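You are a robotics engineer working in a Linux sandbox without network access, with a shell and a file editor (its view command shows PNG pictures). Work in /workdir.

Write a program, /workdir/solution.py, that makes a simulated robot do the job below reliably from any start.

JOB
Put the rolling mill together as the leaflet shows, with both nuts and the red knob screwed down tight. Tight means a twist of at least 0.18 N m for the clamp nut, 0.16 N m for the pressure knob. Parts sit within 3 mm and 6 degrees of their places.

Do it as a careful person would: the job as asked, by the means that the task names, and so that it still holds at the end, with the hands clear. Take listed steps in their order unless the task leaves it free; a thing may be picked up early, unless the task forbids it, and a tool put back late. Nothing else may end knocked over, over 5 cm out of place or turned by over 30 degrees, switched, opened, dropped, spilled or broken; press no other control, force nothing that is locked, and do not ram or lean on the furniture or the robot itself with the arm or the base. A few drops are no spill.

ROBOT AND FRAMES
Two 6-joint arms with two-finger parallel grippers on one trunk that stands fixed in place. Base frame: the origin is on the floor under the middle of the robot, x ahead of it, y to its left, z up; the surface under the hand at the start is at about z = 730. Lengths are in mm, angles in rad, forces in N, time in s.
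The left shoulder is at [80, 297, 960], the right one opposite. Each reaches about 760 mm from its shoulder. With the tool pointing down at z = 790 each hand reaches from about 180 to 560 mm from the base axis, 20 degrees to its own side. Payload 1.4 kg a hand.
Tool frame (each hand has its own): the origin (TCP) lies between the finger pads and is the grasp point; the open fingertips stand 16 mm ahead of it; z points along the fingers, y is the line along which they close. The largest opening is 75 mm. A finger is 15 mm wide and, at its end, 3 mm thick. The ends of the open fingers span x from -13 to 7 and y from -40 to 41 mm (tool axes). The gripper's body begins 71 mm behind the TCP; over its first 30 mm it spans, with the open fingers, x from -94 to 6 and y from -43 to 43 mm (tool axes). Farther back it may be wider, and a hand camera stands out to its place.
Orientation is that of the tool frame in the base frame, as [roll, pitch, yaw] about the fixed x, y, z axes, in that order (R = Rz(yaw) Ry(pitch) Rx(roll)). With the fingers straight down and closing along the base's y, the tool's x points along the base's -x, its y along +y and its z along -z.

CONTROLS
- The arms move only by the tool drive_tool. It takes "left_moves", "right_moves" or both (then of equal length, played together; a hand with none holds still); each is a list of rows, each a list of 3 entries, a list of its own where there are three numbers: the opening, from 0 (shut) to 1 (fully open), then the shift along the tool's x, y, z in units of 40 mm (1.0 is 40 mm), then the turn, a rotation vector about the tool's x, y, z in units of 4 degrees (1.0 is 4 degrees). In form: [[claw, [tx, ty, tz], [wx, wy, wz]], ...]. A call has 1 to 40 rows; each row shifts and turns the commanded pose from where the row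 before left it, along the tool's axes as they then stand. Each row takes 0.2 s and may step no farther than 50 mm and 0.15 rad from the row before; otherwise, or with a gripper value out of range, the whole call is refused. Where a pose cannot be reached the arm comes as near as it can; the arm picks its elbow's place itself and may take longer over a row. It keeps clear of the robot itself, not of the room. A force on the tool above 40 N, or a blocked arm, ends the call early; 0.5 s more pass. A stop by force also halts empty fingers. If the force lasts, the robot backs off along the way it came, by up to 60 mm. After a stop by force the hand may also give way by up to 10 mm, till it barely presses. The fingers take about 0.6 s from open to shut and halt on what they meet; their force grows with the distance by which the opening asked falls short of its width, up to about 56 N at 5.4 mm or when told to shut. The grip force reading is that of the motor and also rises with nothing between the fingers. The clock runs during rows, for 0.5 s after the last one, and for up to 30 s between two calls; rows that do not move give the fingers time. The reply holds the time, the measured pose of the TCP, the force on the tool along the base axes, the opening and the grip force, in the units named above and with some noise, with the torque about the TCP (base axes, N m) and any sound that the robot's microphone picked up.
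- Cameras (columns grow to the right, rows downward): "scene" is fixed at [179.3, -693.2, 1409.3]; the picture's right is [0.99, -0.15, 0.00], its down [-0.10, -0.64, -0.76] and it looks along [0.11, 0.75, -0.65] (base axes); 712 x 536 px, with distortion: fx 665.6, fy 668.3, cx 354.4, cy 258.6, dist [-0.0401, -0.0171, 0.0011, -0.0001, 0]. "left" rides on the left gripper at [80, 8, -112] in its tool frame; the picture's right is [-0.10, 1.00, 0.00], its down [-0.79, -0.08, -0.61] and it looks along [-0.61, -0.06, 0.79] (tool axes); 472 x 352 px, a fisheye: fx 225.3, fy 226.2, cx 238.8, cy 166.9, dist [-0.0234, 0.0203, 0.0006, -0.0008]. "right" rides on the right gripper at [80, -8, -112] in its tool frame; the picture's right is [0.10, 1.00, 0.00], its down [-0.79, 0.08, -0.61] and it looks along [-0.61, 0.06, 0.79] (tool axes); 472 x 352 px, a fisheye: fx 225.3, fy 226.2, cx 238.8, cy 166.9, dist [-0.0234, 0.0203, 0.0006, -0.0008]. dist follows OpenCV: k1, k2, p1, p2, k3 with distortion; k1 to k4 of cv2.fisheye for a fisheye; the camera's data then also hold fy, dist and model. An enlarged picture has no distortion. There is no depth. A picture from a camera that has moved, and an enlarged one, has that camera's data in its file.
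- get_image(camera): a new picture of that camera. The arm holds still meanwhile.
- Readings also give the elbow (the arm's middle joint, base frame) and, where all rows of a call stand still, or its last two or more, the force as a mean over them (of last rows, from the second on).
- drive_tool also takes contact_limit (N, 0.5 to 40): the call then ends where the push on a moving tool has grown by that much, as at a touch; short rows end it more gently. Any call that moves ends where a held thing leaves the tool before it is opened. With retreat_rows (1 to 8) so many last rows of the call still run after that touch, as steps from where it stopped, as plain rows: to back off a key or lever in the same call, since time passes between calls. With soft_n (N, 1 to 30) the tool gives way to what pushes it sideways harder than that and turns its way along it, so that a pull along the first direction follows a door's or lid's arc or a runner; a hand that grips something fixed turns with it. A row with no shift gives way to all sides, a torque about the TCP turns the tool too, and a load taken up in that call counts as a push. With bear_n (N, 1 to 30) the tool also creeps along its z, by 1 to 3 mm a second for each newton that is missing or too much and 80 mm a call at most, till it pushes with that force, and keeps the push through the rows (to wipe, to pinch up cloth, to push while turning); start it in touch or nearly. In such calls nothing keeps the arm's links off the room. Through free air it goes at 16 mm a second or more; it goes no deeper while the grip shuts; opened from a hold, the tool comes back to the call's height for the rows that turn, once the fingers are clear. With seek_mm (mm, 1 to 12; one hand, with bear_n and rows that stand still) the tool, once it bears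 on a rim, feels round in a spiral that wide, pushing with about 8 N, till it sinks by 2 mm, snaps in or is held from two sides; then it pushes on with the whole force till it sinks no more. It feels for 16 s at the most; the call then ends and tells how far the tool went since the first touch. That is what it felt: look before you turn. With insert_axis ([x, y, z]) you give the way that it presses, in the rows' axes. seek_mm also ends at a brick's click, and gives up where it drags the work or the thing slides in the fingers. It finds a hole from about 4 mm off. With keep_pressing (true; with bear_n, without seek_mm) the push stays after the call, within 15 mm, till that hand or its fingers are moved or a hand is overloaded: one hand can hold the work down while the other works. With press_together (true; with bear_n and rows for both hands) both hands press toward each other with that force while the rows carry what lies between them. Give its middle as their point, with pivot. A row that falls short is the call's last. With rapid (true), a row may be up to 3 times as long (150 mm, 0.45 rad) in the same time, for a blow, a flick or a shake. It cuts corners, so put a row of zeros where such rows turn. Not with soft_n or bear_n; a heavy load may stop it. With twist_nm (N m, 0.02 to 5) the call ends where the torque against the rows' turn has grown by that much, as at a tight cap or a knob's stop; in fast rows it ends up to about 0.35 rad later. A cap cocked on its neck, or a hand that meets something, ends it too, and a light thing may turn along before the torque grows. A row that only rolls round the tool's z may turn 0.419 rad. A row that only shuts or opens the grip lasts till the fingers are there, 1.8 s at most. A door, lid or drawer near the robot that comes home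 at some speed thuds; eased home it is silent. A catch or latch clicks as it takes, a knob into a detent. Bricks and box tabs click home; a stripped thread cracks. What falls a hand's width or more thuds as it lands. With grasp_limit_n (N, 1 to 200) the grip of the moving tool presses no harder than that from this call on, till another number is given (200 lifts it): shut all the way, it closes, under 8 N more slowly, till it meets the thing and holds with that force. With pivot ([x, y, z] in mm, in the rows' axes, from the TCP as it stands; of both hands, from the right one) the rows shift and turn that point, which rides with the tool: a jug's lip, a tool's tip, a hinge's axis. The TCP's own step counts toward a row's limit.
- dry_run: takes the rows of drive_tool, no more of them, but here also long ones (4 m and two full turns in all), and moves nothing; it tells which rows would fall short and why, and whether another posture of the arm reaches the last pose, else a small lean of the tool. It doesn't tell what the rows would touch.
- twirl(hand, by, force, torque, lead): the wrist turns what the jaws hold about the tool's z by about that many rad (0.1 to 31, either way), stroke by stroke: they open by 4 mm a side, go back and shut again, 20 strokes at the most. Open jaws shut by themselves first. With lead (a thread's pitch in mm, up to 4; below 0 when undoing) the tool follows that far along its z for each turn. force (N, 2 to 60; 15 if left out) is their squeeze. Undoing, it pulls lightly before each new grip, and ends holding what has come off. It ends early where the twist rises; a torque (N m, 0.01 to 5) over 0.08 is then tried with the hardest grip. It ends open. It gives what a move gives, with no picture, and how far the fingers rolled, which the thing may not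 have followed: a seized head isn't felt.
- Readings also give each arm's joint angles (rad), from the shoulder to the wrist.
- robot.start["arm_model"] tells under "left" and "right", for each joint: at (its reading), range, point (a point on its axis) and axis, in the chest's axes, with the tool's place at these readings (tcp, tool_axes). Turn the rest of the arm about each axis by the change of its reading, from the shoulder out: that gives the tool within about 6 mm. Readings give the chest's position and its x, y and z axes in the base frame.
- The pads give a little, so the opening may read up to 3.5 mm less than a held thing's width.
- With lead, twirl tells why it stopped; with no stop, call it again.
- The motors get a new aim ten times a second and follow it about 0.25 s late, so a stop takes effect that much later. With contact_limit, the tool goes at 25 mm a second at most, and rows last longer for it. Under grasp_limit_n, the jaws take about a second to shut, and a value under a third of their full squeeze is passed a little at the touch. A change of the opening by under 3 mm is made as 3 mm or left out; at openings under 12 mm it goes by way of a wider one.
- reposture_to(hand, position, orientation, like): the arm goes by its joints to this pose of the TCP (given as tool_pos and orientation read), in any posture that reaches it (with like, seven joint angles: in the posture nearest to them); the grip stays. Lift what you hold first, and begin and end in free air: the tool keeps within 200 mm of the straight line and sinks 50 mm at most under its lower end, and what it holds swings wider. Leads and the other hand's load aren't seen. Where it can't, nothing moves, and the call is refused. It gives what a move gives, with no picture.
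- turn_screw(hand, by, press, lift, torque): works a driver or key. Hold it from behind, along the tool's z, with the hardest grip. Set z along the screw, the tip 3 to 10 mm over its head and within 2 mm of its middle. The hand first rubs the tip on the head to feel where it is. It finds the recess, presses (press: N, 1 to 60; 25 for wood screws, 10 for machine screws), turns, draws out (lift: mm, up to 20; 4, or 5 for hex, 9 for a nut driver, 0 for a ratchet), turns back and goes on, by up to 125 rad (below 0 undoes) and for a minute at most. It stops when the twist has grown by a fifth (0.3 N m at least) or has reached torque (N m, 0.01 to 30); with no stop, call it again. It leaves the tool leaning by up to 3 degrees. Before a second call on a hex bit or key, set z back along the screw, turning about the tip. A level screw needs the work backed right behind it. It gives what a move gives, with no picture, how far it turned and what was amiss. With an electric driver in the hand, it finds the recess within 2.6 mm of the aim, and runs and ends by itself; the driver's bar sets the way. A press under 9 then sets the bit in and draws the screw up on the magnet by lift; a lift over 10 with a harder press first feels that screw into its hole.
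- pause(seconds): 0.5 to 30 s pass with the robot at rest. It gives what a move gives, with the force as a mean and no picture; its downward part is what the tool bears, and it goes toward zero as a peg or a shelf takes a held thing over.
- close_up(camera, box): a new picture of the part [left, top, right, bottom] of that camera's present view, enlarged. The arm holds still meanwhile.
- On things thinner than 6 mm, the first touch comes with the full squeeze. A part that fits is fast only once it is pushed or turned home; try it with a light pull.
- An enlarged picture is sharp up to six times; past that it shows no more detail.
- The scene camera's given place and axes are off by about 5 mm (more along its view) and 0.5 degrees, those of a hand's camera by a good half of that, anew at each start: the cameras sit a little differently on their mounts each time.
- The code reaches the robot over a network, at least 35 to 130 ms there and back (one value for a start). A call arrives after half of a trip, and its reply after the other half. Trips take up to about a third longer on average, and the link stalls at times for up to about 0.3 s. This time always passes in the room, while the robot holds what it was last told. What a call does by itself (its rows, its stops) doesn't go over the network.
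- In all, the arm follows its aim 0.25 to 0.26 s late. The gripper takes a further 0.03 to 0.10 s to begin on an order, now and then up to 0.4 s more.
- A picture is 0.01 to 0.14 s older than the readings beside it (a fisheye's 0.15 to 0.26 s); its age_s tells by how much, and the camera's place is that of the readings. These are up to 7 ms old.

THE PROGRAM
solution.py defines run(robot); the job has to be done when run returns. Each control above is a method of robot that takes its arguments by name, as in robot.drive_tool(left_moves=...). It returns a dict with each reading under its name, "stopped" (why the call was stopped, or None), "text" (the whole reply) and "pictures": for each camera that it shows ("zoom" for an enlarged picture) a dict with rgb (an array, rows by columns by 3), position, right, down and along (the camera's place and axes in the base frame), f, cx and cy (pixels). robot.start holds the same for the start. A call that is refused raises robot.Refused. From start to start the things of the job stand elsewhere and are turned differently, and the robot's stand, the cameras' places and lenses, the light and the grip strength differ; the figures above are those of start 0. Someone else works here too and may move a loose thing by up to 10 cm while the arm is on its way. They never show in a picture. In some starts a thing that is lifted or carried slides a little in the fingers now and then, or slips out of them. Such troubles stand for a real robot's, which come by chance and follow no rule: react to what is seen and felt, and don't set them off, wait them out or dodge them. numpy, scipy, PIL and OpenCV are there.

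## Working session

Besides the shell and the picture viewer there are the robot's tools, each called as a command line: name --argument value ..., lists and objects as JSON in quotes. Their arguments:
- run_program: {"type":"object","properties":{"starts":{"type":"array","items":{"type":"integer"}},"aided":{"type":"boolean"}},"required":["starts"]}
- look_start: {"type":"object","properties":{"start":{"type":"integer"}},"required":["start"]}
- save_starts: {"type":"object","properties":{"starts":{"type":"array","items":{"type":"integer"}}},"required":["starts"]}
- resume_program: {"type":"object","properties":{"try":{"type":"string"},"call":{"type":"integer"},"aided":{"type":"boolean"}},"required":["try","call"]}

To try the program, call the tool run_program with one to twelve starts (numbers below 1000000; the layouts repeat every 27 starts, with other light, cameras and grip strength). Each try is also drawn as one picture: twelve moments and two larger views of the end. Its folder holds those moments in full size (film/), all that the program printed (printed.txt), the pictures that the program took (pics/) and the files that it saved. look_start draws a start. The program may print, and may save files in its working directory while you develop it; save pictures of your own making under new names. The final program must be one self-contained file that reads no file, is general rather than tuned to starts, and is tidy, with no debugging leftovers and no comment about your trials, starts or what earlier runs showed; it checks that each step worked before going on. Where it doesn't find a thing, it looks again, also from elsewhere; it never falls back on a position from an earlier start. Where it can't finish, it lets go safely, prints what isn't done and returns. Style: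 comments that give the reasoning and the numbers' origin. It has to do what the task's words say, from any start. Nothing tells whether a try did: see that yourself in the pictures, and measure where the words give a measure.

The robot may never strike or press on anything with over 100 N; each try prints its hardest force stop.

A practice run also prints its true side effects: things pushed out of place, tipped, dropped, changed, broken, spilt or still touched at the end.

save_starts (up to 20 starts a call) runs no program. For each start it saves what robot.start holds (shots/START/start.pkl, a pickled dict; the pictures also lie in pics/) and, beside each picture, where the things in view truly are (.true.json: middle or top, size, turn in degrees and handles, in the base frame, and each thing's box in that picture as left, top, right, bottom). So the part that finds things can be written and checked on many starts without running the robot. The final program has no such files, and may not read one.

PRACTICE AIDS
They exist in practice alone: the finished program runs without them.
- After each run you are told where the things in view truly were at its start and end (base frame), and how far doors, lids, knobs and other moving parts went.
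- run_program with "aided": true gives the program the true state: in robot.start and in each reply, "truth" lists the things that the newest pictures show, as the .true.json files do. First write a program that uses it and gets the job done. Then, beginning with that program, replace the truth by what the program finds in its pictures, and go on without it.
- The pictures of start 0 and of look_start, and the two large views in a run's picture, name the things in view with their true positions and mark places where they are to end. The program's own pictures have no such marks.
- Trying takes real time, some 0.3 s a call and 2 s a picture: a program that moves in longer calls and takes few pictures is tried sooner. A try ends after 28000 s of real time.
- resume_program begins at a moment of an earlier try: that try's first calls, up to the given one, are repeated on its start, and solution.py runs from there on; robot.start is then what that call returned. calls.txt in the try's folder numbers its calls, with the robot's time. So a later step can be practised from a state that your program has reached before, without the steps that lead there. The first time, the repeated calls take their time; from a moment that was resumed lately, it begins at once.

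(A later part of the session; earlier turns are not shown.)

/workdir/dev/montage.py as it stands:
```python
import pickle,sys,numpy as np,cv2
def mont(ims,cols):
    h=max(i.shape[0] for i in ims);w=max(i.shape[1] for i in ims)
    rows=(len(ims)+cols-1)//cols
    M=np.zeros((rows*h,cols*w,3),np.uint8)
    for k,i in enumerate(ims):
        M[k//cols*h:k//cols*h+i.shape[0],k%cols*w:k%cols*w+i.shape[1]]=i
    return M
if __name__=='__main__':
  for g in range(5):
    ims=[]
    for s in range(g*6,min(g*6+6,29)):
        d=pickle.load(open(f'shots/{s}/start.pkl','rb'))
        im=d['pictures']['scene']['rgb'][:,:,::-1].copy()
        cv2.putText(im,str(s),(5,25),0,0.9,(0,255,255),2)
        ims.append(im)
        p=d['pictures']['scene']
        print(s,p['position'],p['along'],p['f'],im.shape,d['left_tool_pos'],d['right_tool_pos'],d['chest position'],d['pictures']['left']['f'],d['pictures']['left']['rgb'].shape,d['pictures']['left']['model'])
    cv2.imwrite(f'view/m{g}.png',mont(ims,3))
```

View /workdir/runs/037_start205/film.png

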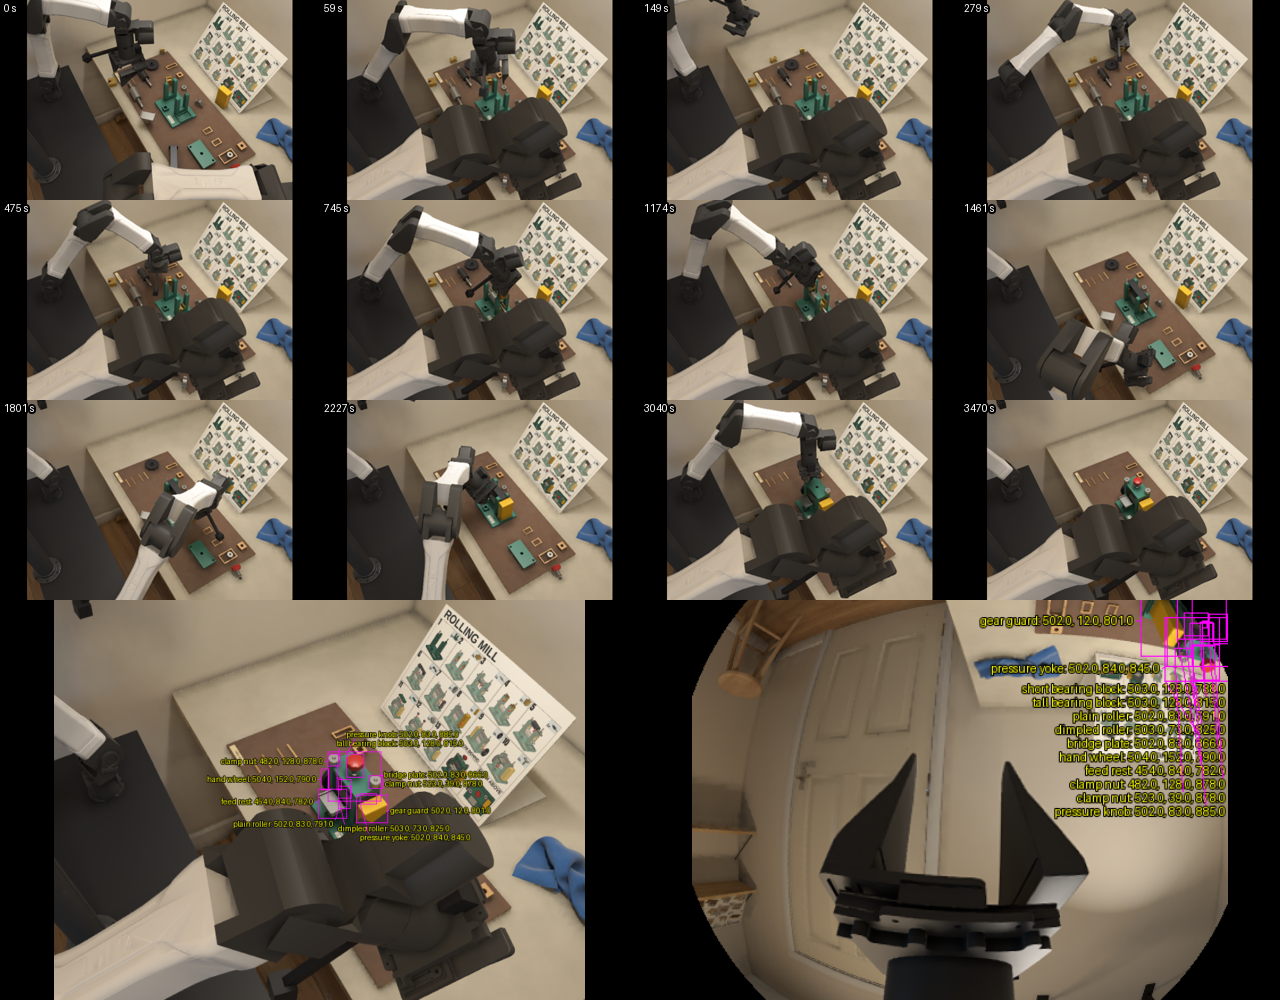

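```bash
cd /workdir && ls runs/037_start200/pics | wc -l; ls runs/037_start200/pics | tail -12; tail -25 runs/037_start200/calls.txt | cut -c1-110
```

```text
1046
986_zoom.json
986_zoom.png
989_zoom.json
989_zoom.png
991_zoom.json
991_zoom.png
993_zoom.json
993_zoom.png
995_zoom.json
995_zoom.png
997_zoom.json
997_zoom.png
1215 2860.4 s drive_tool
1216 2865.0 s drive_tool
1217 2866.4 s drive_tool
1218 2871.4 s drive_tool
1219 2871.6 s close_up
1220 2873.3 s drive_tool
1221 2875.7 s drive_tool
1222 2876.5 s drive_tool
1223 2877.7 s drive_tool
1224 2880.0 s drive_tool
1225 2880.1 s close_up
1226 2880.8 s close_up
1227 2882.4 s drive_tool
1228 2883.2 s reposture_to
1229 2891.7 s drive_tool
1230 2891.8 s close_up
1231 2892.6 s close_up
1232 2902.4 s drive_tool
1233 2907.8 s drive_tool
1234 2908.0 s close_up
1235 2908.7 s close_up
1236 2908.9 s close_up
1237 2909.8 s close_up
1238 2918.6 s drive_tool
1239 2921.3 s drive_tool
```

```bash
cd /workdir && cat > dev/lastpics.py <<'EOF'
import sys,re,glob,cv2,os
sys.path.insert(0,'/workdir/dev')
from montage import mont
ims=[]
for d in sorted(glob.glob(f'/workdir/runs/{sys.argv[1]}_start*')):
    P=sorted(glob.glob(d+'/pics/*_zoom.png'),key=lambda p:int(os.path.basename(p).split('_')[0]))
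    for k in (-6,-4):
        im=cv2.resize(cv2.imread(P[k]),(330,330),interpolation=cv2.INTER_AREA);cv2.putText(im,d.split('start')[-1],(3,320),0,.7,(0,255,255),2);ims.append(im)
cv2.imwrite('/workdir/view/a.png',mont(ims,4))
EOF
python dev/lastpics.py 037
```

```text
(no output)
```

View /workdir/view/a.png

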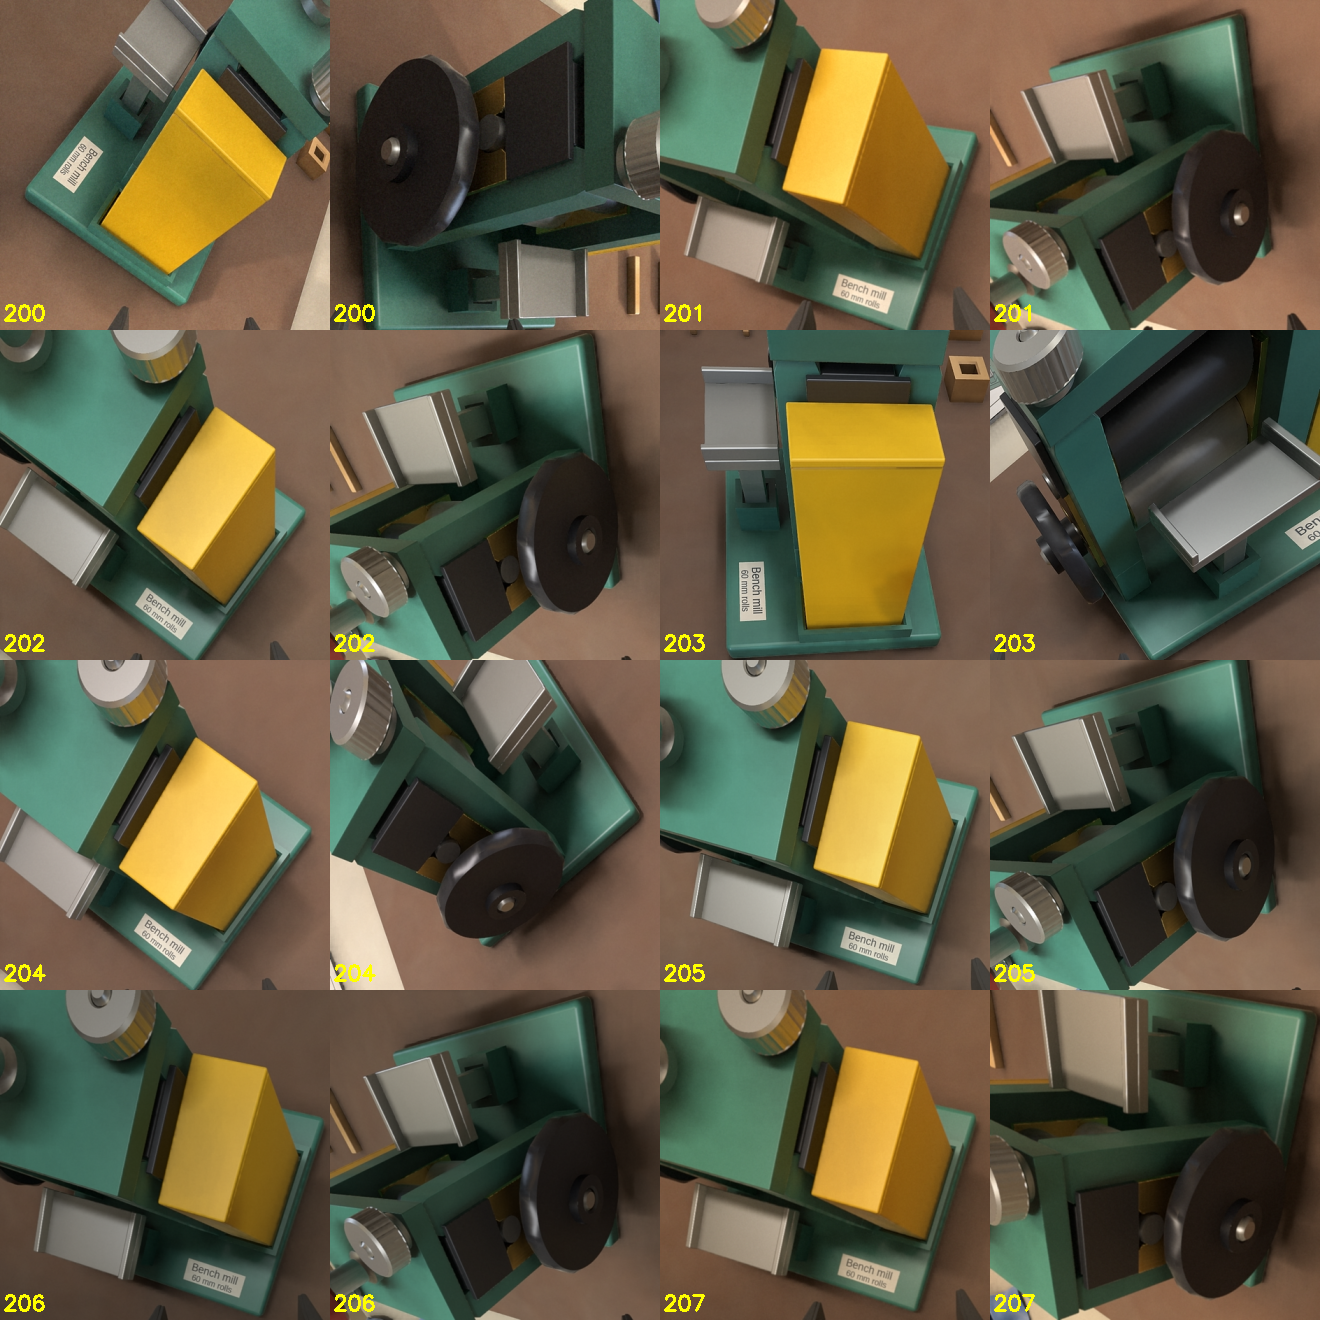

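```bash
cd /workdir && md5sum solution.py
```

```text
ff373cb87491d6a56507eb6f7a13bacb  solution.py
```

run_program --starts '[208,209,210,211,212,213,214,215]'

```text
start 208: the program ran to its end; ended at 2651 s after 1089 calls; force stops 0; side effects: none; picture: runs/038_start208/film.png
truly, at the start (base frame, mm): short bearing block middle [395.0, 498.0, 739.0], turned -57.0 degrees; short bearing block middle [468.0, 266.0, 748.0], turned -173.0 degrees; tall bearing block middle [416.0, 302.0, 756.0], turned -144.0 degrees; tall bearing block middle [215.0, 283.0, 742.0], turned -165.0 degrees; plain roller middle [293.0, 357.0, 756.0], turned -90.0 degrees; dimpled roller middle [249.0, 118.0, 756.0], turned 93.0 degrees; pressure yoke middle [353.0, -12.0, 752.0], turned 174.0 degrees; bridge plate middle [366.0, -113.0, 752.0], turned -90.0 degrees; steel gear middle [580.0, 10.0, 747.0], turned -89.0 degrees; steel gear middle [299.0, 95.0, 756.0], turned 174.0 degrees; gear guard middle [509.0, -115.0, 789.0], turned -172.0 degrees; hand wheel middle [539.0, 432.0, 749.0], turned -2.0 degrees; feed rest middle [527.0, 241.0, 770.0], turned 127.0 degrees; clamp nut middle [315.0, -263.0, 737.0], turned -71.0 degrees; clamp nut middle [626.0, -91.0, 737.0], turned 175.0 degrees; mill frame middle [391.0, 118.0, 813.0], turned -90.0 degrees
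truly, at the end (base frame, mm): short bearing block middle [402.0, 90.0, 788.0], turned -90.0 degrees; short bearing block middle [402.0, 178.0, 788.0], turned 90.0 degrees; tall bearing block middle [401.0, 90.0, 815.0], turned -90.0 degrees; tall bearing block middle [401.0, 178.0, 815.0], turned 90.0 degrees; plain roller middle [402.0, 134.0, 791.0], turned -90.0 degrees; dimpled roller middle [401.0, 122.0, 825.0], turned -90.0 degrees; pressure yoke middle [402.0, 134.0, 845.0], turned 90.0 degrees; bridge plate middle [402.0, 133.0, 866.0], turned -90.0 degrees; steel gear middle [402.0, 70.0, 790.0], turned -90.0 degrees; gear guard middle [402.0, 62.0, 801.0], turned -90.0 degrees; hand wheel middle [402.0, 202.0, 790.0], turned -90.0 degrees; feed rest middle [352.0, 134.0, 782.0], turned -90.0 degrees; clamp nut middle [423.0, 90.0, 878.0], turned 103.0 degrees; clamp nut middle [381.0, 178.0, 878.0], turned -137.0 degrees; pressure knob middle [402.0, 133.0, 885.0], turned -177.0 degrees
The mill is together, and its nuts and knob are tight.

start 209: the program ran to its end; ended at 2786 s after 1134 calls; force stops 0; side effects: none; picture: runs/038_start209/film.png
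truly, at the start (base frame, mm): short bearing block middle [429.0, 394.0, 748.0], turned -156.0 degrees; short bearing block middle [589.0, 293.0, 739.0], turned 33.0 degrees; tall bearing block middle [227.0, 96.0, 747.0], turned 87.0 degrees; tall bearing block middle [554.0, 158.0, 756.0], turned -87.0 degrees; plain roller middle [260.0, 394.0, 756.0], turned -112.0 degrees; dimpled roller middle [330.0, 211.0, 756.0], turned 17.0 degrees; pressure yoke middle [276.0, -51.0, 748.0], turned 180.0 degrees; bridge plate middle [366.0, -163.0, 752.0], turned -90.0 degrees; steel gear middle [528.0, 103.0, 756.0], turned -80.0 degrees; steel gear middle [598.0, -170.0, 747.0], turned 16.0 degrees; gear guard middle [502.0, -10.0, 789.0], turned -10.0 degrees; hand wheel middle [407.0, 276.0, 749.0], turned -25.0 degrees; feed rest middle [522.0, 384.0, 770.0], turned -36.0 degrees; clamp nut middle [600.0, -53.0, 737.0], turned -50.0 degrees; clamp nut middle [552.0, 63.0, 746.0], turned -112.0 degrees; pressure knob middle [580.0, -322.0, 743.0], turned 32.0 degrees
truly, at the end (base frame, mm): short bearing block middle [402.0, 39.0, 788.0], turned -90.0 degrees; short bearing block middle [402.0, 128.0, 788.0], turned 90.0 degrees; tall bearing block middle [402.0, 127.0, 815.0], turned 90.0 degrees; tall bearing block middle [402.0, 39.0, 815.0], turned -90.0 degrees; plain roller middle [402.0, 84.0, 791.0], turned 90.0 degrees; dimpled roller middle [402.0, 72.0, 825.0], turned -90.0 degrees; pressure yoke middle [402.0, 83.0, 845.0], turned -90.0 degrees; bridge plate middle [401.0, 83.0, 866.0], turned -90.0 degrees; steel gear middle [402.0, 19.0, 790.0], turned 90.0 degrees; gear guard middle [402.0, 11.0, 801.0], turned -90.0 degrees; hand wheel middle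 [402.0, 152.0, 790.0], turned -90.0 degrees; feed rest middle [353.0, 84.0, 782.0], turned -90.0 degrees; clamp nut middle [423.0, 39.0, 878.0], turned -31.0 degrees; clamp nut middle [381.0, 128.0, 878.0], turned 73.0 degrees; pressure knob middle [401.0, 83.0, 885.0], turned 100.0 degrees
the clamp nut does not sit in its place
The mill is together, and its nuts and knob are tight.

start 210: the program ran to its end; ended at 2538 s after 1071 calls; force stops 0; side effects: none; picture: runs/038_start210/film.png
truly, at the start (base frame, mm): short bearing block middle [435.0, 378.0, 748.0], turned 98.0 degrees; short bearing block middle [392.0, -77.0, 748.0], turned -2.0 degrees; tall bearing block middle [526.0, 121.0, 756.0], turned -121.0 degrees; tall bearing block middle [466.0, 293.0, 756.0], turned -9.0 degrees; plain roller middle [552.0, 465.0, 747.0], turned -11.0 degrees; dimpled roller middle [316.0, 216.0, 756.0], turned 22.0 degrees; pressure yoke middle [289.0, -163.0, 752.0], turned -90.0 degrees; bridge plate middle [366.0, -163.0, 752.0], turned -90.0 degrees; steel gear middle [230.0, -124.0, 747.0], turned 1.0 degrees; steel gear middle [577.0, -51.0, 747.0], turned -63.0 degrees; gear guard middle [444.0, -38.0, 789.0], turned -84.0 degrees; hand wheel middle [269.0, 385.0, 749.0], turned 6.0 degrees; feed rest middle [255.0, 103.0, 770.0], turned -88.0 degrees; clamp nut middle [615.0, -277.0, 737.0], turned 50.0 degrees; clamp nut middle [287.0, -295.0, 737.0], turned 68.0 degrees; pressure knob middle [496.0, -142.0, 752.0], turned 46.0 degrees
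truly, at the end (base frame, mm): short bearing block middle [401.0, 39.0, 788.0], turned 90.0 degrees; short bearing block middle [402.0, 128.0, 788.0], turned -90.0 degrees; tall bearing block middle [401.0, 39.0, 815.0], turned -90.0 degrees; tall bearing block middle [402.0, 128.0, 815.0], turned -90.0 degrees; plain roller middle [402.0, 84.0, 791.0], turned -90.0 degrees; dimpled roller middle [402.0, 73.0, 825.0], turned -90.0 degrees; pressure yoke middle [401.0, 84.0, 845.0], turned -90.0 degrees; bridge plate middle [402.0, 84.0, 866.0], turned -90.0 degrees; steel gear middle [402.0, 19.0, 825.0], turned -90.0 degrees; steel gear middle [402.0, 19.0, 790.0], turned -90.0 degrees; gear guard middle [402.0, 12.0, 801.0], turned -90.0 degrees; hand wheel middle [401.0, 152.0, 790.0], turned -90.0 degrees; feed rest middle [352.0, 84.0, 782.0], turned -89.0 degrees; clamp nut middle [380.0, 128.0, 878.0], turned 95.0 degrees; clamp nut middle [422.0, 40.0, 878.0], turned -116.0 degrees; pressure knob middle [402.0, 84.0, 885.0], turned 98.0 degrees
the feed rest is not where it was
The mill is together, and its nuts and knob are tight.

start 211: the program ran to its end; ended at 2692 s after 1117 calls; force stops 0; side effects: none; picture: runs/038_start211/film.png
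truly, at the start (base frame, mm): short bearing block middle [331.0, 349.0, 748.0], turned -54.0 degrees; short bearing block middle [249.0, 368.0, 744.0], turned 90.0 degrees; tall bearing block middle [430.0, 151.0, 756.0], turned 103.0 degrees; tall bearing block middle [446.0, 347.0, 756.0], turned 30.0 degrees; plain roller middle [243.0, 257.0, 756.0], turned -90.0 degrees; dimpled roller middle [201.0, 80.0, 756.0], turned -101.0 degrees; pressure yoke middle [239.0, -213.0, 752.0], turned -90.0 degrees; bridge plate middle [316.0, -213.0, 752.0], turned -90.0 degrees; steel gear middle [355.0, -379.0, 747.0], turned -168.0 degrees; steel gear middle [324.0, 128.0, 756.0], turned 178.0 degrees; gear guard middle [566.0, -153.0, 744.0], turned 10.0 degrees; hand wheel middle [464.0, 453.0, 740.0], turned 135.0 degrees; feed rest middle [552.0, 302.0, 761.0], turned -49.0 degrees; clamp nut middle [420.0, -344.0, 737.0], turned 75.0 degrees; clamp nut middle [495.0, -45.0, 746.0], turned 161.0 degrees; pressure knob middle [460.0, -118.0, 752.0], turned -95.0 degrees
truly, at the end (base frame, mm): short bearing block middle [352.0, -11.0, 788.0], turned -90.0 degrees; short bearing block middle [352.0, 78.0, 788.0], turned 90.0 degrees; tall bearing block middle [352.0, -10.0, 815.0], turned 90.0 degrees; tall bearing block middle [352.0, 78.0, 815.0], turned 90.0 degrees; plain roller middle [352.0, 34.0, 791.0], turned -90.0 degrees; dimpled roller middle [352.0, 24.0, 825.0], turned -90.0 degrees; pressure yoke middle [352.0, 34.0, 845.0], turned -90.0 degrees; bridge plate middle [351.0, 33.0, 866.0], turned -90.0 degrees; steel gear middle [352.0, -32.0, 790.0], turned -90.0 degrees; steel gear middle [352.0, -30.0, 825.0], turned -90.0 degrees; gear guard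 middle [352.0, -38.0, 801.0], turned -91.0 degrees; hand wheel middle [352.0, 103.0, 790.0], turned -90.0 degrees; feed rest middle [303.0, 34.0, 782.0], turned -90.0 degrees; clamp nut middle [373.0, -10.0, 878.0], turned -42.0 degrees; clamp nut middle [331.0, 78.0, 878.0], turned -83.0 degrees; pressure knob middle [351.0, 33.0, 885.0], turned -160.0 degrees
the gear guard is the other way round
the hand wheel is not where it was
The mill is together, and its nuts and knob are tight.

start 212: the program ran to its end; ended at 2864 s after 1193 calls; force stops 0; side effects: none; picture: runs/038_start212/film.png
truly, at the start (base frame, mm): short bearing block middle [486.0, 351.0, 748.0], turned -27.0 degrees; short bearing block middle [543.0, 129.0, 748.0], turned 60.0 degrees; tall bearing block middle [476.0, 136.0, 756.0], turned -66.0 degrees; tall bearing block middle [333.0, 137.0, 756.0], turned 166.0 degrees; plain roller middle [343.0, 257.0, 756.0], turned -90.0 degrees; dimpled roller middle [474.0, 243.0, 756.0], turned -9.0 degrees; pressure yoke middle [326.0, -306.0, 748.0], turned 170.0 degrees; bridge plate middle [416.0, -213.0, 752.0], turned -90.0 degrees; steel gear middle [627.0, -193.0, 747.0], turned 170.0 degrees; steel gear middle [318.0, -29.0, 756.0], turned 129.0 degrees; gear guard middle [544.0, -45.0, 789.0], turned 171.0 degrees; hand wheel middle [675.0, 349.0, 740.0], turned 73.0 degrees; feed rest middle [633.0, 5.0, 761.0], turned -84.0 degrees; clamp nut middle [283.0, -102.0, 742.0], turned -90.0 degrees; clamp nut middle [428.0, -382.0, 737.0], turned 51.0 degrees; pressure knob middle [351.0, -210.0, 752.0], turned -76.0 degrees
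truly, at the end (base frame, mm): short bearing block middle [452.0, -10.0, 788.0], turned -90.0 degrees; short bearing block middle [452.0, 78.0, 788.0], turned 90.0 degrees; tall bearing block middle [452.0, 78.0, 815.0], turned -90.0 degrees; tall bearing block middle [452.0, -10.0, 815.0], turned 90.0 degrees; plain roller middle [452.0, 34.0, 791.0], turned -90.0 degrees; dimpled roller middle [452.0, 22.0, 825.0], turned -90.0 degrees; pressure yoke middle [452.0, 34.0, 845.0], turned -90.0 degrees; bridge plate middle [452.0, 33.0, 866.0], turned -90.0 degrees; steel gear middle [452.0, -31.0, 790.0], turned -90.0 degrees; steel gear middle [452.0, -31.0, 825.0], turned 90.0 degrees; gear guard middle [452.0, -38.0, 801.0], turned -90.0 degrees; hand wheel middle [452.0, 102.0, 790.0], turned -90.0 degrees; feed rest middle [403.0, 34.0, 782.0], turned -90.0 degrees; clamp nut middle [430.0, 78.0, 878.0], turned -172.0 degrees; clamp nut middle [473.0, -10.0, 878.0], turned 100.0 degrees; pressure knob middle [452.0, 33.0, 885.0], turned -131.0 degrees
the hand did not get round the feed rest
the left arm cannot follow a straight line there
The mill is together, and its nuts and knob are tight.

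start 213: the program ran to its end; ended at 3232 s after 1343 calls; force stops 0; side effects: none; picture: runs/038_start213/film.png
truly, at the start (base frame, mm): short bearing block middle [462.0, 392.0, 739.0], turned 109.0 degrees; short bearing block middle [642.0, -3.0, 739.0], turned -28.0 degrees; tall bearing block middle [655.0, 331.0, 747.0], turned -12.0 degrees; tall bearing block middle [513.0, 332.0, 756.0], turned 114.0 degrees; plain roller middle [358.0, 332.0, 756.0], turned -78.0 degrees; dimpled roller middle [441.0, 175.0, 756.0], turned 146.0 degrees; pressure yoke middle [339.0, -213.0, 752.0], turned -90.0 degrees; bridge plate middle [416.0, -213.0, 752.0], turned -90.0 degrees; steel gear middle [340.0, 45.0, 756.0], turned 157.0 degrees; steel gear middle [385.0, -104.0, 756.0], turned -115.0 degrees; gear guard middle [573.0, -202.0, 789.0], turned -63.0 degrees; hand wheel middle [677.0, 421.0, 740.0], turned -108.0 degrees; feed rest middle [342.0, -41.0, 770.0], turned -85.0 degrees; clamp nut middle [599.0, -378.0, 737.0], turned -97.0 degrees; clamp nut middle [413.0, -359.0, 737.0], turned 153.0 degrees; pressure knob middle [632.0, -73.0, 744.0], turned 177.0 degrees
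truly, at the end (base frame, mm): short bearing block middle [453.0, -10.0, 788.0], turned 90.0 degrees; short bearing block middle [453.0, 78.0, 788.0], turned -90.0 degrees; tall bearing block middle [453.0, 78.0, 815.0], turned -90.0 degrees; tall bearing block middle [452.0, -11.0, 815.0], turned 90.0 degrees; plain roller middle [453.0, 33.0, 791.0], turned -90.0 degrees; dimpled roller middle [453.0, 23.0, 825.0], turned -90.0 degrees; pressure yoke middle [453.0, 34.0, 845.0], turned -90.0 degrees; bridge plate middle [453.0, 34.0, 866.0], turned -91.0 degrees; steel gear middle [453.0, -31.0, 825.0], turned -90.0 degrees; steel gear middle [453.0, -31.0, 790.0], turned -90.0 degrees; gear guard middle [453.0, -38.0, 801.0], turned -90.0 degrees; hand wheel middle [453.0, 102.0, 790.0], turned -89.0 degrees; feed rest middle [404.0, 34.0, 782.0], turned -90.0 degrees; clamp nut middle [432.0, 78.0, 878.0], turned 171.0 degrees; clamp nut middle [474.0, -10.0, 878.0], turned -149.0 degrees; pressure knob middle [453.0, 34.0, 885.0], turned 149.0 degrees
the short bearing block is not where it was
the left arm was stopped: stopped in row 8 (left hand): the held thing left the tool; the commanded pose is now the measured one
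the tall bearing block does not go in
the right arm cannot follow a straight line there
the hand did not get round the gear guard
The mill is together, and its nuts and knob are tight.

start 214: the program ran to its end; ended at 2551 s after 1073 calls; force stops 0; side effects: none; picture: runs/038_start214/film.png
truly, at the start (base frame, mm): short bearing block middle [324.0, 495.0, 739.0], turned -172.0 degrees; short bearing block middle [183.0, 257.0, 745.0], turned 71.0 degrees; tall bearing block middle [311.0, 229.0, 756.0], turned -110.0 degrees; tall bearing block middle [387.0, 563.0, 747.0], turned -37.0 degrees; plain roller middle [399.0, 375.0, 756.0], turned 81.0 degrees; dimpled roller middle [311.0, 346.0, 756.0], turned -90.0 degrees; pressure yoke middle [469.0, 1.0, 752.0], turned -8.0 degrees; bridge plate middle [316.0, -113.0, 752.0], turned -90.0 degrees; steel gear middle [407.0, -211.0, 756.0], turned 3.0 degrees; steel gear middle [451.0, 107.0, 756.0], turned -20.0 degrees; gear guard middle [231.0, -199.0, 789.0], turned 91.0 degrees; hand wheel middle [511.0, 325.0, 748.0], turned -180.0 degrees; feed rest middle [491.0, 499.0, 761.0], turned 160.0 degrees; clamp nut middle [439.0, -260.0, 737.0], turned -177.0 degrees; clamp nut middle [480.0, 207.0, 746.0], turned -166.0 degrees; pressure knob middle [479.0, -205.0, 752.0], turned -22.0 degrees
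truly, at the end (base frame, mm): short bearing block middle [352.0, 89.0, 788.0], turned 90.0 degrees; short bearing block middle [352.0, 177.0, 788.0], turned 90.0 degrees; tall bearing block middle [351.0, 178.0, 815.0], turned -90.0 degrees; tall bearing block middle [351.0, 89.0, 815.0], turned -90.0 degrees; plain roller middle [352.0, 134.0, 791.0], turned -90.0 degrees; dimpled roller middle [351.0, 121.0, 825.0], turned -90.0 degrees; pressure yoke middle [352.0, 133.0, 845.0], turned -90.0 degrees; bridge plate middle [351.0, 133.0, 866.0], turned -90.0 degrees; steel gear middle [351.0, 68.0, 825.0], turned -90.0 degrees; steel gear middle [352.0, 69.0, 790.0], turned -90.0 degrees; gear guard middle [352.0, 61.0, 801.0], turned -90.0 degrees; hand wheel middle [352.0, 202.0, 790.0], turned -90.0 degrees; feed rest middle [303.0, 134.0, 782.0], turned 90.0 degrees; clamp nut middle [330.0, 177.0, 878.0], turned -166.0 degrees; clamp nut middle [373.0, 89.0, 878.0], turned 7.0 degrees; pressure knob middle [351.0, 133.0, 885.0], turned -97.0 degrees
the left arm was stopped: stopped in row 6 (left hand): the held thing left the tool; the commanded pose is now the measured one
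the pressure knob is not where it was
The mill is together, and its nuts and knob are tight.

start 215: the program ran to its end; ended at 22220 s after 7087 calls; force stops 0; side effects: none; picture: runs/038_start215/film.png
truly, at the start (base frame, mm): short bearing block middle [386.0, 317.0, 748.0], turned -90.0 degrees; short bearing block middle [261.0, 152.0, 748.0], turned 4.0 degrees; tall bearing block middle [399.0, 152.0, 756.0], turned 47.0 degrees; tall bearing block middle [531.0, 206.0, 751.0], turned -48.0 degrees; plain roller middle [495.0, 396.0, 747.0], turned 19.0 degrees; dimpled roller middle [274.0, 356.0, 756.0], turned 75.0 degrees; pressure yoke middle [226.0, -208.0, 752.0], turned 56.0 degrees; bridge plate middle [316.0, -213.0, 752.0], turned -90.0 degrees; steel gear middle [334.0, -116.0, 756.0], turned 108.0 degrees; steel gear middle [211.0, 65.0, 756.0], turned 127.0 degrees; gear guard middle [221.0, -57.0, 789.0], turned -16.0 degrees; hand wheel middle [240.0, 215.0, 749.0], turned -7.0 degrees; feed rest middle [455.0, 223.0, 770.0], turned 7.0 degrees; clamp nut middle [419.0, -325.0, 742.0], turned 0.0 degrees; clamp nut middle [333.0, 123.0, 746.0], turned 30.0 degrees; pressure knob middle [395.0, -104.0, 752.0], turned 169.0 degrees
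truly, at the end (base frame, mm): short bearing block middle [352.0, 79.0, 788.0], turned -90.0 degrees; short bearing block middle [352.0, -10.0, 788.0], turned -90.0 degrees; tall bearing block middle [351.0, -10.0, 815.0], turned 90.0 degrees; tall bearing block middle [351.0, 79.0, 815.0], turned -90.0 degrees; plain roller middle [498.0, 396.0, 747.0], turned 19.0 degrees; dimpled roller middle [352.0, 24.0, 791.0], turned -90.0 degrees; pressure yoke middle [226.0, -208.0, 752.0], turned 56.0 degrees; bridge plate middle [316.0, -213.0, 752.0], turned -90.0 degrees; steel gear middle [334.0, -116.0, 756.0], turned 108.0 degrees; steel gear middle [211.0, 65.0, 756.0], turned 127.0 degrees; gear guard middle [221.0, -57.0, 789.0], turned -16.0 degrees; hand wheel middle [240.0, 215.0, 749.0], turned 22.0 degrees; feed rest middle [455.0, 223.0, 770.0], turned 7.0 degrees; clamp nut middle [419.0, -325.0, 742.0], turned 0.0 degrees; clamp nut middle [463.0, 308.0, 746.0], turned 41.0 degrees; pressure knob middle [395.0, -104.0, 752.0], turned 169.0 degrees
the plain roller does not sit in its place
the plain roller is not where it was
no dimpled roller was found
no dimpled roller was found
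no dimpled roller was found
no dimpled roller was found
no dimpled roller was found
no dimpled roller was found
no dimpled roller was found
no dimpled roller was found
no dimpled roller was found
no dimpled roller was found
no dimpled roller was found
no dimpled roller was found
no dimpled roller was found
no dimpled roller was found
no dimpled roller was found
no dimpled roller was found
no dimpled roller was found
no dimpled roller was found
Not done: dimpled roller, pressure yoke, steel gear, steel gear, gear guard, hand wheel, feed rest, bridge plate, clamp nut, clamp nut, pressure knob
```

```bash
cd /workdir; sed -n 120,295p src/f_find.py
```

```text
    eye, scale = view.T[:3, 3], view.scale(place)
    cell = max(2, round(1.6 * scale))
    n = math.ceil(reach * scale / cell)
    pad = n + math.ceil(2 * kind.shape.radius * scale / cell) + 2
    corner = np.round(view.project(place) / cell).astype(int) - pad
    areas = view.evidence[kind.colour][::cell, ::cell]
    whole = np.concatenate([direction_maps(view, cell)[:, :len(areas), :areas.shape[1]] - CHANCE - 0.1, areas[None]])
    maps = np.zeros((len(whole), 2 * pad + 1, 2 * pad + 1), np.float32)
    (u0, v0), (u1, v1) = np.maximum(corner, 0), np.minimum(corner + 2 * pad + 1, areas.shape[::-1])
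    maps[:, v0 - corner[1]:v1 - corner[1], u0 - corner[0]:u1 - corner[0]] = whole[:, v0:v1, u0:u1]
    windows = np.lib.stride_tricks.sliding_window_view(maps, (2 * n + 1, 2 * n + 1), (1, 2))
    results = []
    for lie in lies:
        T = shifted(lie, [*(place - lie[:3, :3] @ kind.shape.middle)[:2], ground_level(place)])
        points, length, area = kind.shape.sketch(unit(eye - T[:3, 3]) @ T[:3, :3])
        pixel, ahead, inner = np.split(view.project(apply(T, points)), 3)
        way = ahead - pixel
        k = np.round(np.arctan2(way[:, 0], -way[:, 1]) * DIRECTIONS / np.pi).astype(int) % DIRECTIONS
        u, v = np.clip(np.round(np.array([pixel, inner]) / cell).astype(int) - corner - n, 0, 2 * (pad - n)).T
        gain = length * windows[k, v[:, 0], u[:, 0]].mean(0) + area * AREA_WORTH * windows[-1, v[:, 1], u[:, 1]].mean(0)
        i, j = np.unravel_index(gain.argmax(), gain.shape)
        results.append((gain[i, j], T, (np.array([j, i]) - n) * cell))
    best = []
    for gain, T, step in sorted(results, key=lambda r: -r[0])[:count]:
        centre = apply(T, kind.shape.middle)
        best.append((gain, shifted(T, view.on_level(view.project(centre) + step, centre[2]) - centre)))
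    return best


def coverage(view, shape, T):
    """Share of a shape that a view shows."""
    return view.shows(apply(T, shape.skin[::len(shape.skin) // 30])).mean()


def as_seen(shape, T, view):
    """A pose as it shows in a view whose own pose may be a few mm off."""
    return fit(shape, (slide_into_place(shape, T, view, 4) or [T])[0], [view], stiffness(2, 1), (1.5, 1), limit=120)[0]


def right_way_round(kind, T, views, trust=0.0):
    """The guard has the same outline end for end.  Which end is open is told by the mm of edge that are
    found, less those that are missed; the pose given has a start of trust mm."""
    if kind is not GUARD:
        return T
    poses = [T, T @ pose(rot_y(180))]
    seen = np.array([[edge_match(kind.shape, as_seen(kind.shape, U, view), view, 0.4, once=True) for view in views]
                     for U in poses])
    return poses[np.argmax(((2 * seen[..., 0] - 1) * seen[..., 1]).sum(1) + [trust, 0])]


def judge(kind, T, views):
    """How well a pose explains the views."""
    rows = []
    for view in views:
        own = as_seen(kind.shape, T, view)
        match, length = edge_match(kind.shape, own, view, 0.6)
        area = view.evidence[kind.colour][silhouette(view, kind.shape.pieces, own)].sum() / view.scale(T[:3, 3]) ** 2
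        gain = (match - CHANCE) * length + area * AREA_WORTH
        rows.append((match, length + 1e-6, gain, coverage(view, kind.shape, own)))
    match, length, gain, shown = np.array(rows).T
    match = np.average(match, weights=length)
    plain = shown.max() > 0.85 and match > telling_match(kind) + 0.12
    return Guess(kind, T, match, gain.sum() / np.maximum(shown, 0.5).sum(), plain)


def search(views, kinds, known, wanted=lambda place: True, believed=(), lost=None):
    """Poses of loose parts of these kinds (each listed as often as it may occur) among known things.

    A kind that is lost may have fallen against something, and is tried at all sorts of slants."""
    for view in views:
        weigh_pixels(view, known)
    places = {colour: list(filter(wanted, likely_places(views, colour))) for colour in {kind.colour for kind in kinds}}
    guesses = [judge(part.kind, merge(part.kind, part.T, views), views) for part in believed]
    for kind in dict.fromkeys(kinds):
        reach, tried, rough, taken = 10 + 0.4 * kind.shape.radius, [], [], []
        lies = kind.lies + (kind.leaning([lie[:3, :3] for lie in kind.lies], (18, 36)) if kind is lost else [])
        for place in places[kind.colour]:
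            if all(norm(place - other) > 0.8 * reach for other in tried):
                tried.append(place)
                ring = lathe([(kind.shape.radius, 10)], at=place, sides=12)
                ranked = sorted(views, key=lambda v: norm(v.project(place) - v.size / 2) / 2000 - v.shows(ring).mean())
                for view in ranked[:2]:
                    if view.shows(place[None])[0]:
                        rough += [(*found, view) for found in best_lies(kind, place, view, reach, lies)]
        for gain, T, source in sorted(rough, key=lambda r: -r[0]):
            if len(taken) == min(8, 2 * len(views)) + 6 * kinds.count(kind) or gain < -20:
                break
            if all(max(np.divide(kind.gap(T, other), (6, 25))) > 1 for other in taken):
                taken.append(T)
                shares = np.array([coverage(view, kind.shape, T) for view in views])
                good = [views[k] for k in np.argsort(-shares)[:3] if shares[k] >= 0.6 * shares.max()]
                T = fit(kind.shape, T, [source], stiffness([8, 8, 3], 12), (3, 2, 1.2), limit=120)[0]
                both = fit(kind.shape, T, good, stiffness(8, 15), (4, 3, 2), limit=120)[0]
                guesses.append(max((judge(kind, U, good) for U in (T, both)), key=lambda guess: guess.gain))
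    # Steel may mirror the ground so well that its edges alone have to tell.
    return winners([guess for guess in guesses if guess.match > 0.4 and guess.gain > 25 or guess.plain], kinds)


def telling_match(kind):
    """The smaller a part, the better its outline fits by chance: up to 0.6 for a nut, where a true one gets 0.75."""
    return 0.42 + 3.2 / kind.shape.radius


def winners(guesses, kinds):
    """The best guesses that neither overlap nor outnumber the parts that there are."""
    found, ranked = [], sorted(guesses, key=lambda guess: -guess.gain)
    # What is seen plainly comes first, so that it does not lose its name to something that is half out of sight.
    plain = [guess for k, guess in enumerate(ranked) if guess.plain
             and all(other.match < guess.match - 0.25 or overlap(guess, other) < 0.45 for other in ranked[:k])]
    for guess in plain + ranked:
        spare = kinds.count(guess.kind) > sum(other.kind is guess.kind for other in found)
        if spare and all(overlap(guess, other) < 0.45 for other in found):
            found.append(guess)
    return found


def merge(kind, T, views):
    """Fits each view by itself and averages them, allowing 1.2 mm and 0.4 degrees for the view's own pose."""
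    for reaches in ((3, 2, 1), (1.5, 0.7)):
        total, pull = 0, 0
        for view in views:
            own = (slide_into_place(kind.shape, T, view, 5) or [T])[0]
            own, information = fit(kind.shape, own, [view], stiffness(6, 10), reaches, limit=250)
            information = np.linalg.inv(np.linalg.inv(information) + np.linalg.inv(stiffness(1.2, 0.4)))
            total, pull = total + information, pull + information @ offset(own, T)
        T = nudged(T, np.linalg.solve(total, pull))
    return T


def refine(guess, views):
    """A part may lean on the mat's rim or on a nest: tries leaning poses near a guess, and keeps the best."""
    kind, centre = guess.kind, apply(guess.T, guess.kind.shape.middle)
    leans = kind.leaning([rot_z(turn) @ guess.T[:3, :3] for turn in (-8, 0, 8)], (12, 25))
    tries = [T for view in views for _, T in best_lies(kind, centre, view, 9, leans, 2)]
    best = max((judge(kind, merge(kind, T, views), views) for T in [guess.T] + tries), key=lambda guess: guess.gain)
    return best._replace(T=right_way_round(kind, best.T, views))


def overlap(a, b):
    """How much of the smaller of two parts the other covers from above.  Unlike colours are not mixed up."""
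    if {a.kind.colour, b.kind.colour} == {'yellow', 'green'}:
        return 0.0
    outlines = [cv2.convexHull(apply(p.T, p.kind.shape.hull)[:, :2].astype(np.float32)) for p in (a, b)]
    return cv2.intersectConvexConvex(*outlines)[0] / min(map(cv2.contourArea, outlines))


def follow_up(view, shape, T, prior, reach, tries=()):
    """Fits a shape that is within reach (mm) of where it is expected: its pose, match and edge length in sight."""
    starts = [T, *tries] + [U for start in (T, *tries) for U in slide_into_place(shape, start, view, reach, count=2)]
    fits = [fit(shape, U, [view], prior, (2.5, 1.5, 0.8), expected=T, limit=150)[0] for U in starts]
    fits = [U for k, U in enumerate(fits) if all(max(gap(U, other)) > 0.3 for other in fits[:k])]
    match, length = np.array([edge_match(shape, U, view, 0.4, once=True) for U in fits]).T
    gain = (match - CHANCE) * length / (length.max() + 1) - [0.004 * offset(U, T) @ prior @ offset(U, T) for U in fits]
    best = fits[gain.argmax()]
    best = fit(shape, best, [view], prior, (0.8, 0.5), expected=T, limit=600)[0]
    return best, *edge_match(shape, best, view, 0.4)


def find_leaflet(views):
    """The card stands behind the mat: bare table just outside its foot and sides, none just inside."""
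    up = np.array([0.5, 0, 0.866])
    inside = np.array([6 * up + y * Y for y in np.linspace(-200, 200, 30)]
                      + [h * up + s * 205 * Y for h in range(10, 80, 10) for s in BOTH])
    outside = np.where(abs(inside[:, 1:2]) > 202, inside * [0, 1.07, 0] - 5 * X, inside * Y - 7 * X)
    feet = np.array([(x, y, TABLE_Z) for x in range(170, 350, 4) for y in range(-120, 120, 4)])
    for view in views:
        weigh_pixels(view, [])
    best = (-np.inf, None)
    for yaw in range(-24, 25, 2):
        score = 0
        for view in views:
            bare = np.where(view.evidence['green'] == -1, 1, -view.evidence['usable']).astype(np.float32)
            for sign, points in ((-1, inside), (1, outside)):
                score = score + sign * look_up(view, bare, feet[:, None] + points @ rot_z(yaw).T).sum(1)
        best = max(best, (score.max(), pose(rot_z(yaw), feet[score.argmax()])), key=lambda b: b[0])
    return fit(LEAFLET, best[1], views, stiffness([4, 4, 0.1], [0.01, 0.01, 1]), (4, 2))[0]
```

```bash
cd /workdir && grep -n "def survey" -B2 -A110 src/g_shop.py; grep -n "def right_way_round" -A25 src/*.py
```

```text
265-        return [thing for thing in self.scenery if thing[0] is LEAFLET] + [(part.kind.shape, part.T) for part in parts]
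266-
267:    def survey(self, slant=20):
268-        """Looks over the whole table with both cameras, and notes what was seen but not made out as hunches."""
269-        views = []
270-        for arm, rows in zip(self.arms, ((425, 255, 85), (-425, -255, -85))):
271-            self.park(arm.partner)
272-            for k, y in enumerate(rows):
273-                for x in (-100, 30, 160)[::-1 if k % 2 else 1]:
274-                    with contextlib.suppress(Setback):
275-                        self.go_see(arm, np.array([x, y, 0.0]), (380, 430, 330), slant)
276-                        views.append(arm.look(lathe([(145, 10)], at=(x, y, 0))))
277-                        register(views[-1])
278-        if not self.landmarks([]):
279-            self.scenery = [(TABLE, HERE), (MAT, HERE), (WALL, HERE), (FRAME, HERE), (LEAFLET, find_leaflet(views))]
280-        seated = [part for part in self.parts if part.seat]
281-        self.parts = seated + [Part(guess.kind, grounded(guess.kind.shape, guess.T))
282-                               for guess in search(views, self.unseated_kinds(), self.landmarks(seated))]
283-        for view in views:
284-            weigh_pixels(view, self.landmarks(self.parts))
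285-        self.hunches = [(colour, place) for colour in ('red', 'yellow', 'green', 'grey')
286-                        for place in likely_places(views, colour)]
287-        note('SURVEY', views)
288-
289-    def inspect(self, spot, radius, suspect=None, lost=None):
290-        """Looks closely at a spot from two sides, and replaces what was believed to lie there by what does."""
291-        arms = sorted(self.arms, key=lambda arm: norm(apply(inv(arm.base), spot)[:2] - [60, 300 * arm.side]))
292-        region, views = lathe([(radius, -8), (0.7 * radius, 0.7 * radius)], at=spot, sides=8), []
293-        others = [part for part in self.parts if part is not suspect and part.grip is None]
294-        distances = np.array([170, 220, 270, 330]) + 1.2 * radius
295-        for arm in arms:
296-            sights = []
297-            with contextlib.suppress(Setback):
298-                self.park(arm.partner)
299-                while len(views) < 2:
300-                    sights.append(self.go_see(arm, spot, distances, 28, sights, suspect))
301-                    views.append(arm.look(region))
302-                    register(views[-1])
303-            if len(views) == 2:
304-                break
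305-        if not views:
306-            raise Setback('no camera can get a sight of the place')
307-        settled = [part for part in others if part.seat or norm(part.T[:3, 3] - spot) > radius]
308-        for view in views:
309-            view.blockers += [(FRAME, HERE)] + self.landmarks([part for part in settled if part.seat])
310-        found = search(views, self.unseated_kinds(), self.landmarks(settled),
311-                       lambda place: norm((place - spot)[:2]) < radius,
312-                       [part for part in self.loose() if part not in settled], lost)
313-        found = [refine(guess, views) for guess in found
314-                 if min(coverage(view, guess.kind.shape, guess.T) for view in views) > 0.6]
315-        found = winners([guess for guess in found if guess.match > telling_match(guess.kind)], self.unseated_kinds())
316-        # A part is sure if it shows whole, and large enough.
317-        found = [Part(kind, grounded(kind.shape, T), norm((T[:3, 3] - spot)[:2]) - 8 < radius - kind.shape.radius < 70)
318-                 for kind, T, *_ in found]
319-        self.parts = [part for part in self.parts if part is not suspect and (
320-            part not in self.loose() or all(overlap(part, new) < 0.45 for new in found))] + found
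321-        self.hunches = [hunch for hunch in self.hunches if norm((hunch[1] - spot)[:2]) > 0.7 * radius]
322-        note('INSPECTED', views, found, spot, radius)
323-        return found
src/f_find.py:159:def right_way_round(kind, T, views, trust=0.0):
src/f_find.py-160-    """The guard has the same outline end for end.  Which end is open is told by the mm of edge that are
src/f_find.py-161-    found, less those that are missed; the pose given has a start of trust mm."""
src/f_find.py-162-    if kind is not GUARD:
src/f_find.py-163-        return T
src/f_find.py-164-    poses = [T, T @ pose(rot_y(180))]
src/f_find.py-165-    seen = np.array([[edge_match(kind.shape, as_seen(kind.shape, U, view), view, 0.4, once=True) for view in views]
src/f_find.py-166-                     for U in poses])
src/f_find.py-167-    return poses[np.argmax(((2 * seen[..., 0] - 1) * seen[..., 1]).sum(1) + [trust, 0])]
src/f_find.py-168-
src/f_find.py-169-
src/f_find.py-170-def judge(kind, T, views):
src/f_find.py-171-    """How well a pose explains the views."""
src/f_find.py-172-    rows = []
src/f_find.py-173-    for view in views:
src/f_find.py-174-        own = as_seen(kind.shape, T, view)
src/f_find.py-175-        match, length = edge_match(kind.shape, own, view, 0.6)
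src/f_find.py-176-        area = view.evidence[kind.colour][silhouette(view, kind.shape.pieces, own)].sum() / view.scale(T[:3, 3]) ** 2
src/f_find.py-177-        gain = (match - CHANCE) * length + area * AREA_WORTH
src/f_find.py-178-        rows.append((match, length + 1e-6, gain, coverage(view, kind.shape, own)))
src/f_find.py-179-    match, length, gain, shown = np.array(rows).T
src/f_find.py-180-    match = np.average(match, weights=length)
src/f_find.py-181-    plain = shown.max() > 0.85 and match > telling_match(kind) + 0.12
src/f_find.py-182-    return Guess(kind, T, match, gain.sum() / np.maximum(shown, 0.5).sum(), plain)
src/f_find.py-183-
src/f_find.py-184-
```

```bash
cd /workdir && cat > /tmp/mm.py <<'EOF'
import sys,glob,cv2,os
sys.path.insert(0,'/workdir/dev')
from montage import mont
d=sys.argv[1];a,b,s,c=map(int,sys.argv[2:6])
P=sorted(glob.glob(f'/workdir/runs/{d}/pics/*_zoom.png'),key=lambda p:int(os.path.basename(p).split('_')[0]))
ims=[]
for k,p in list(enumerate(P))[a:b]:
    im=cv2.resize(cv2.imread(p),(s,s),interpolation=cv2.INTER_AREA);cv2.putText(im,os.path.basename(p).split('_')[0],(3,s-5),0,.5,(0,255,255),1);ims.append(im)
cv2.imwrite('/workdir/view/a.png',mont(ims,c))
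EOF
python /tmp/mm.py 038_start215 50 140 140 10
```

```text
(no output)
```

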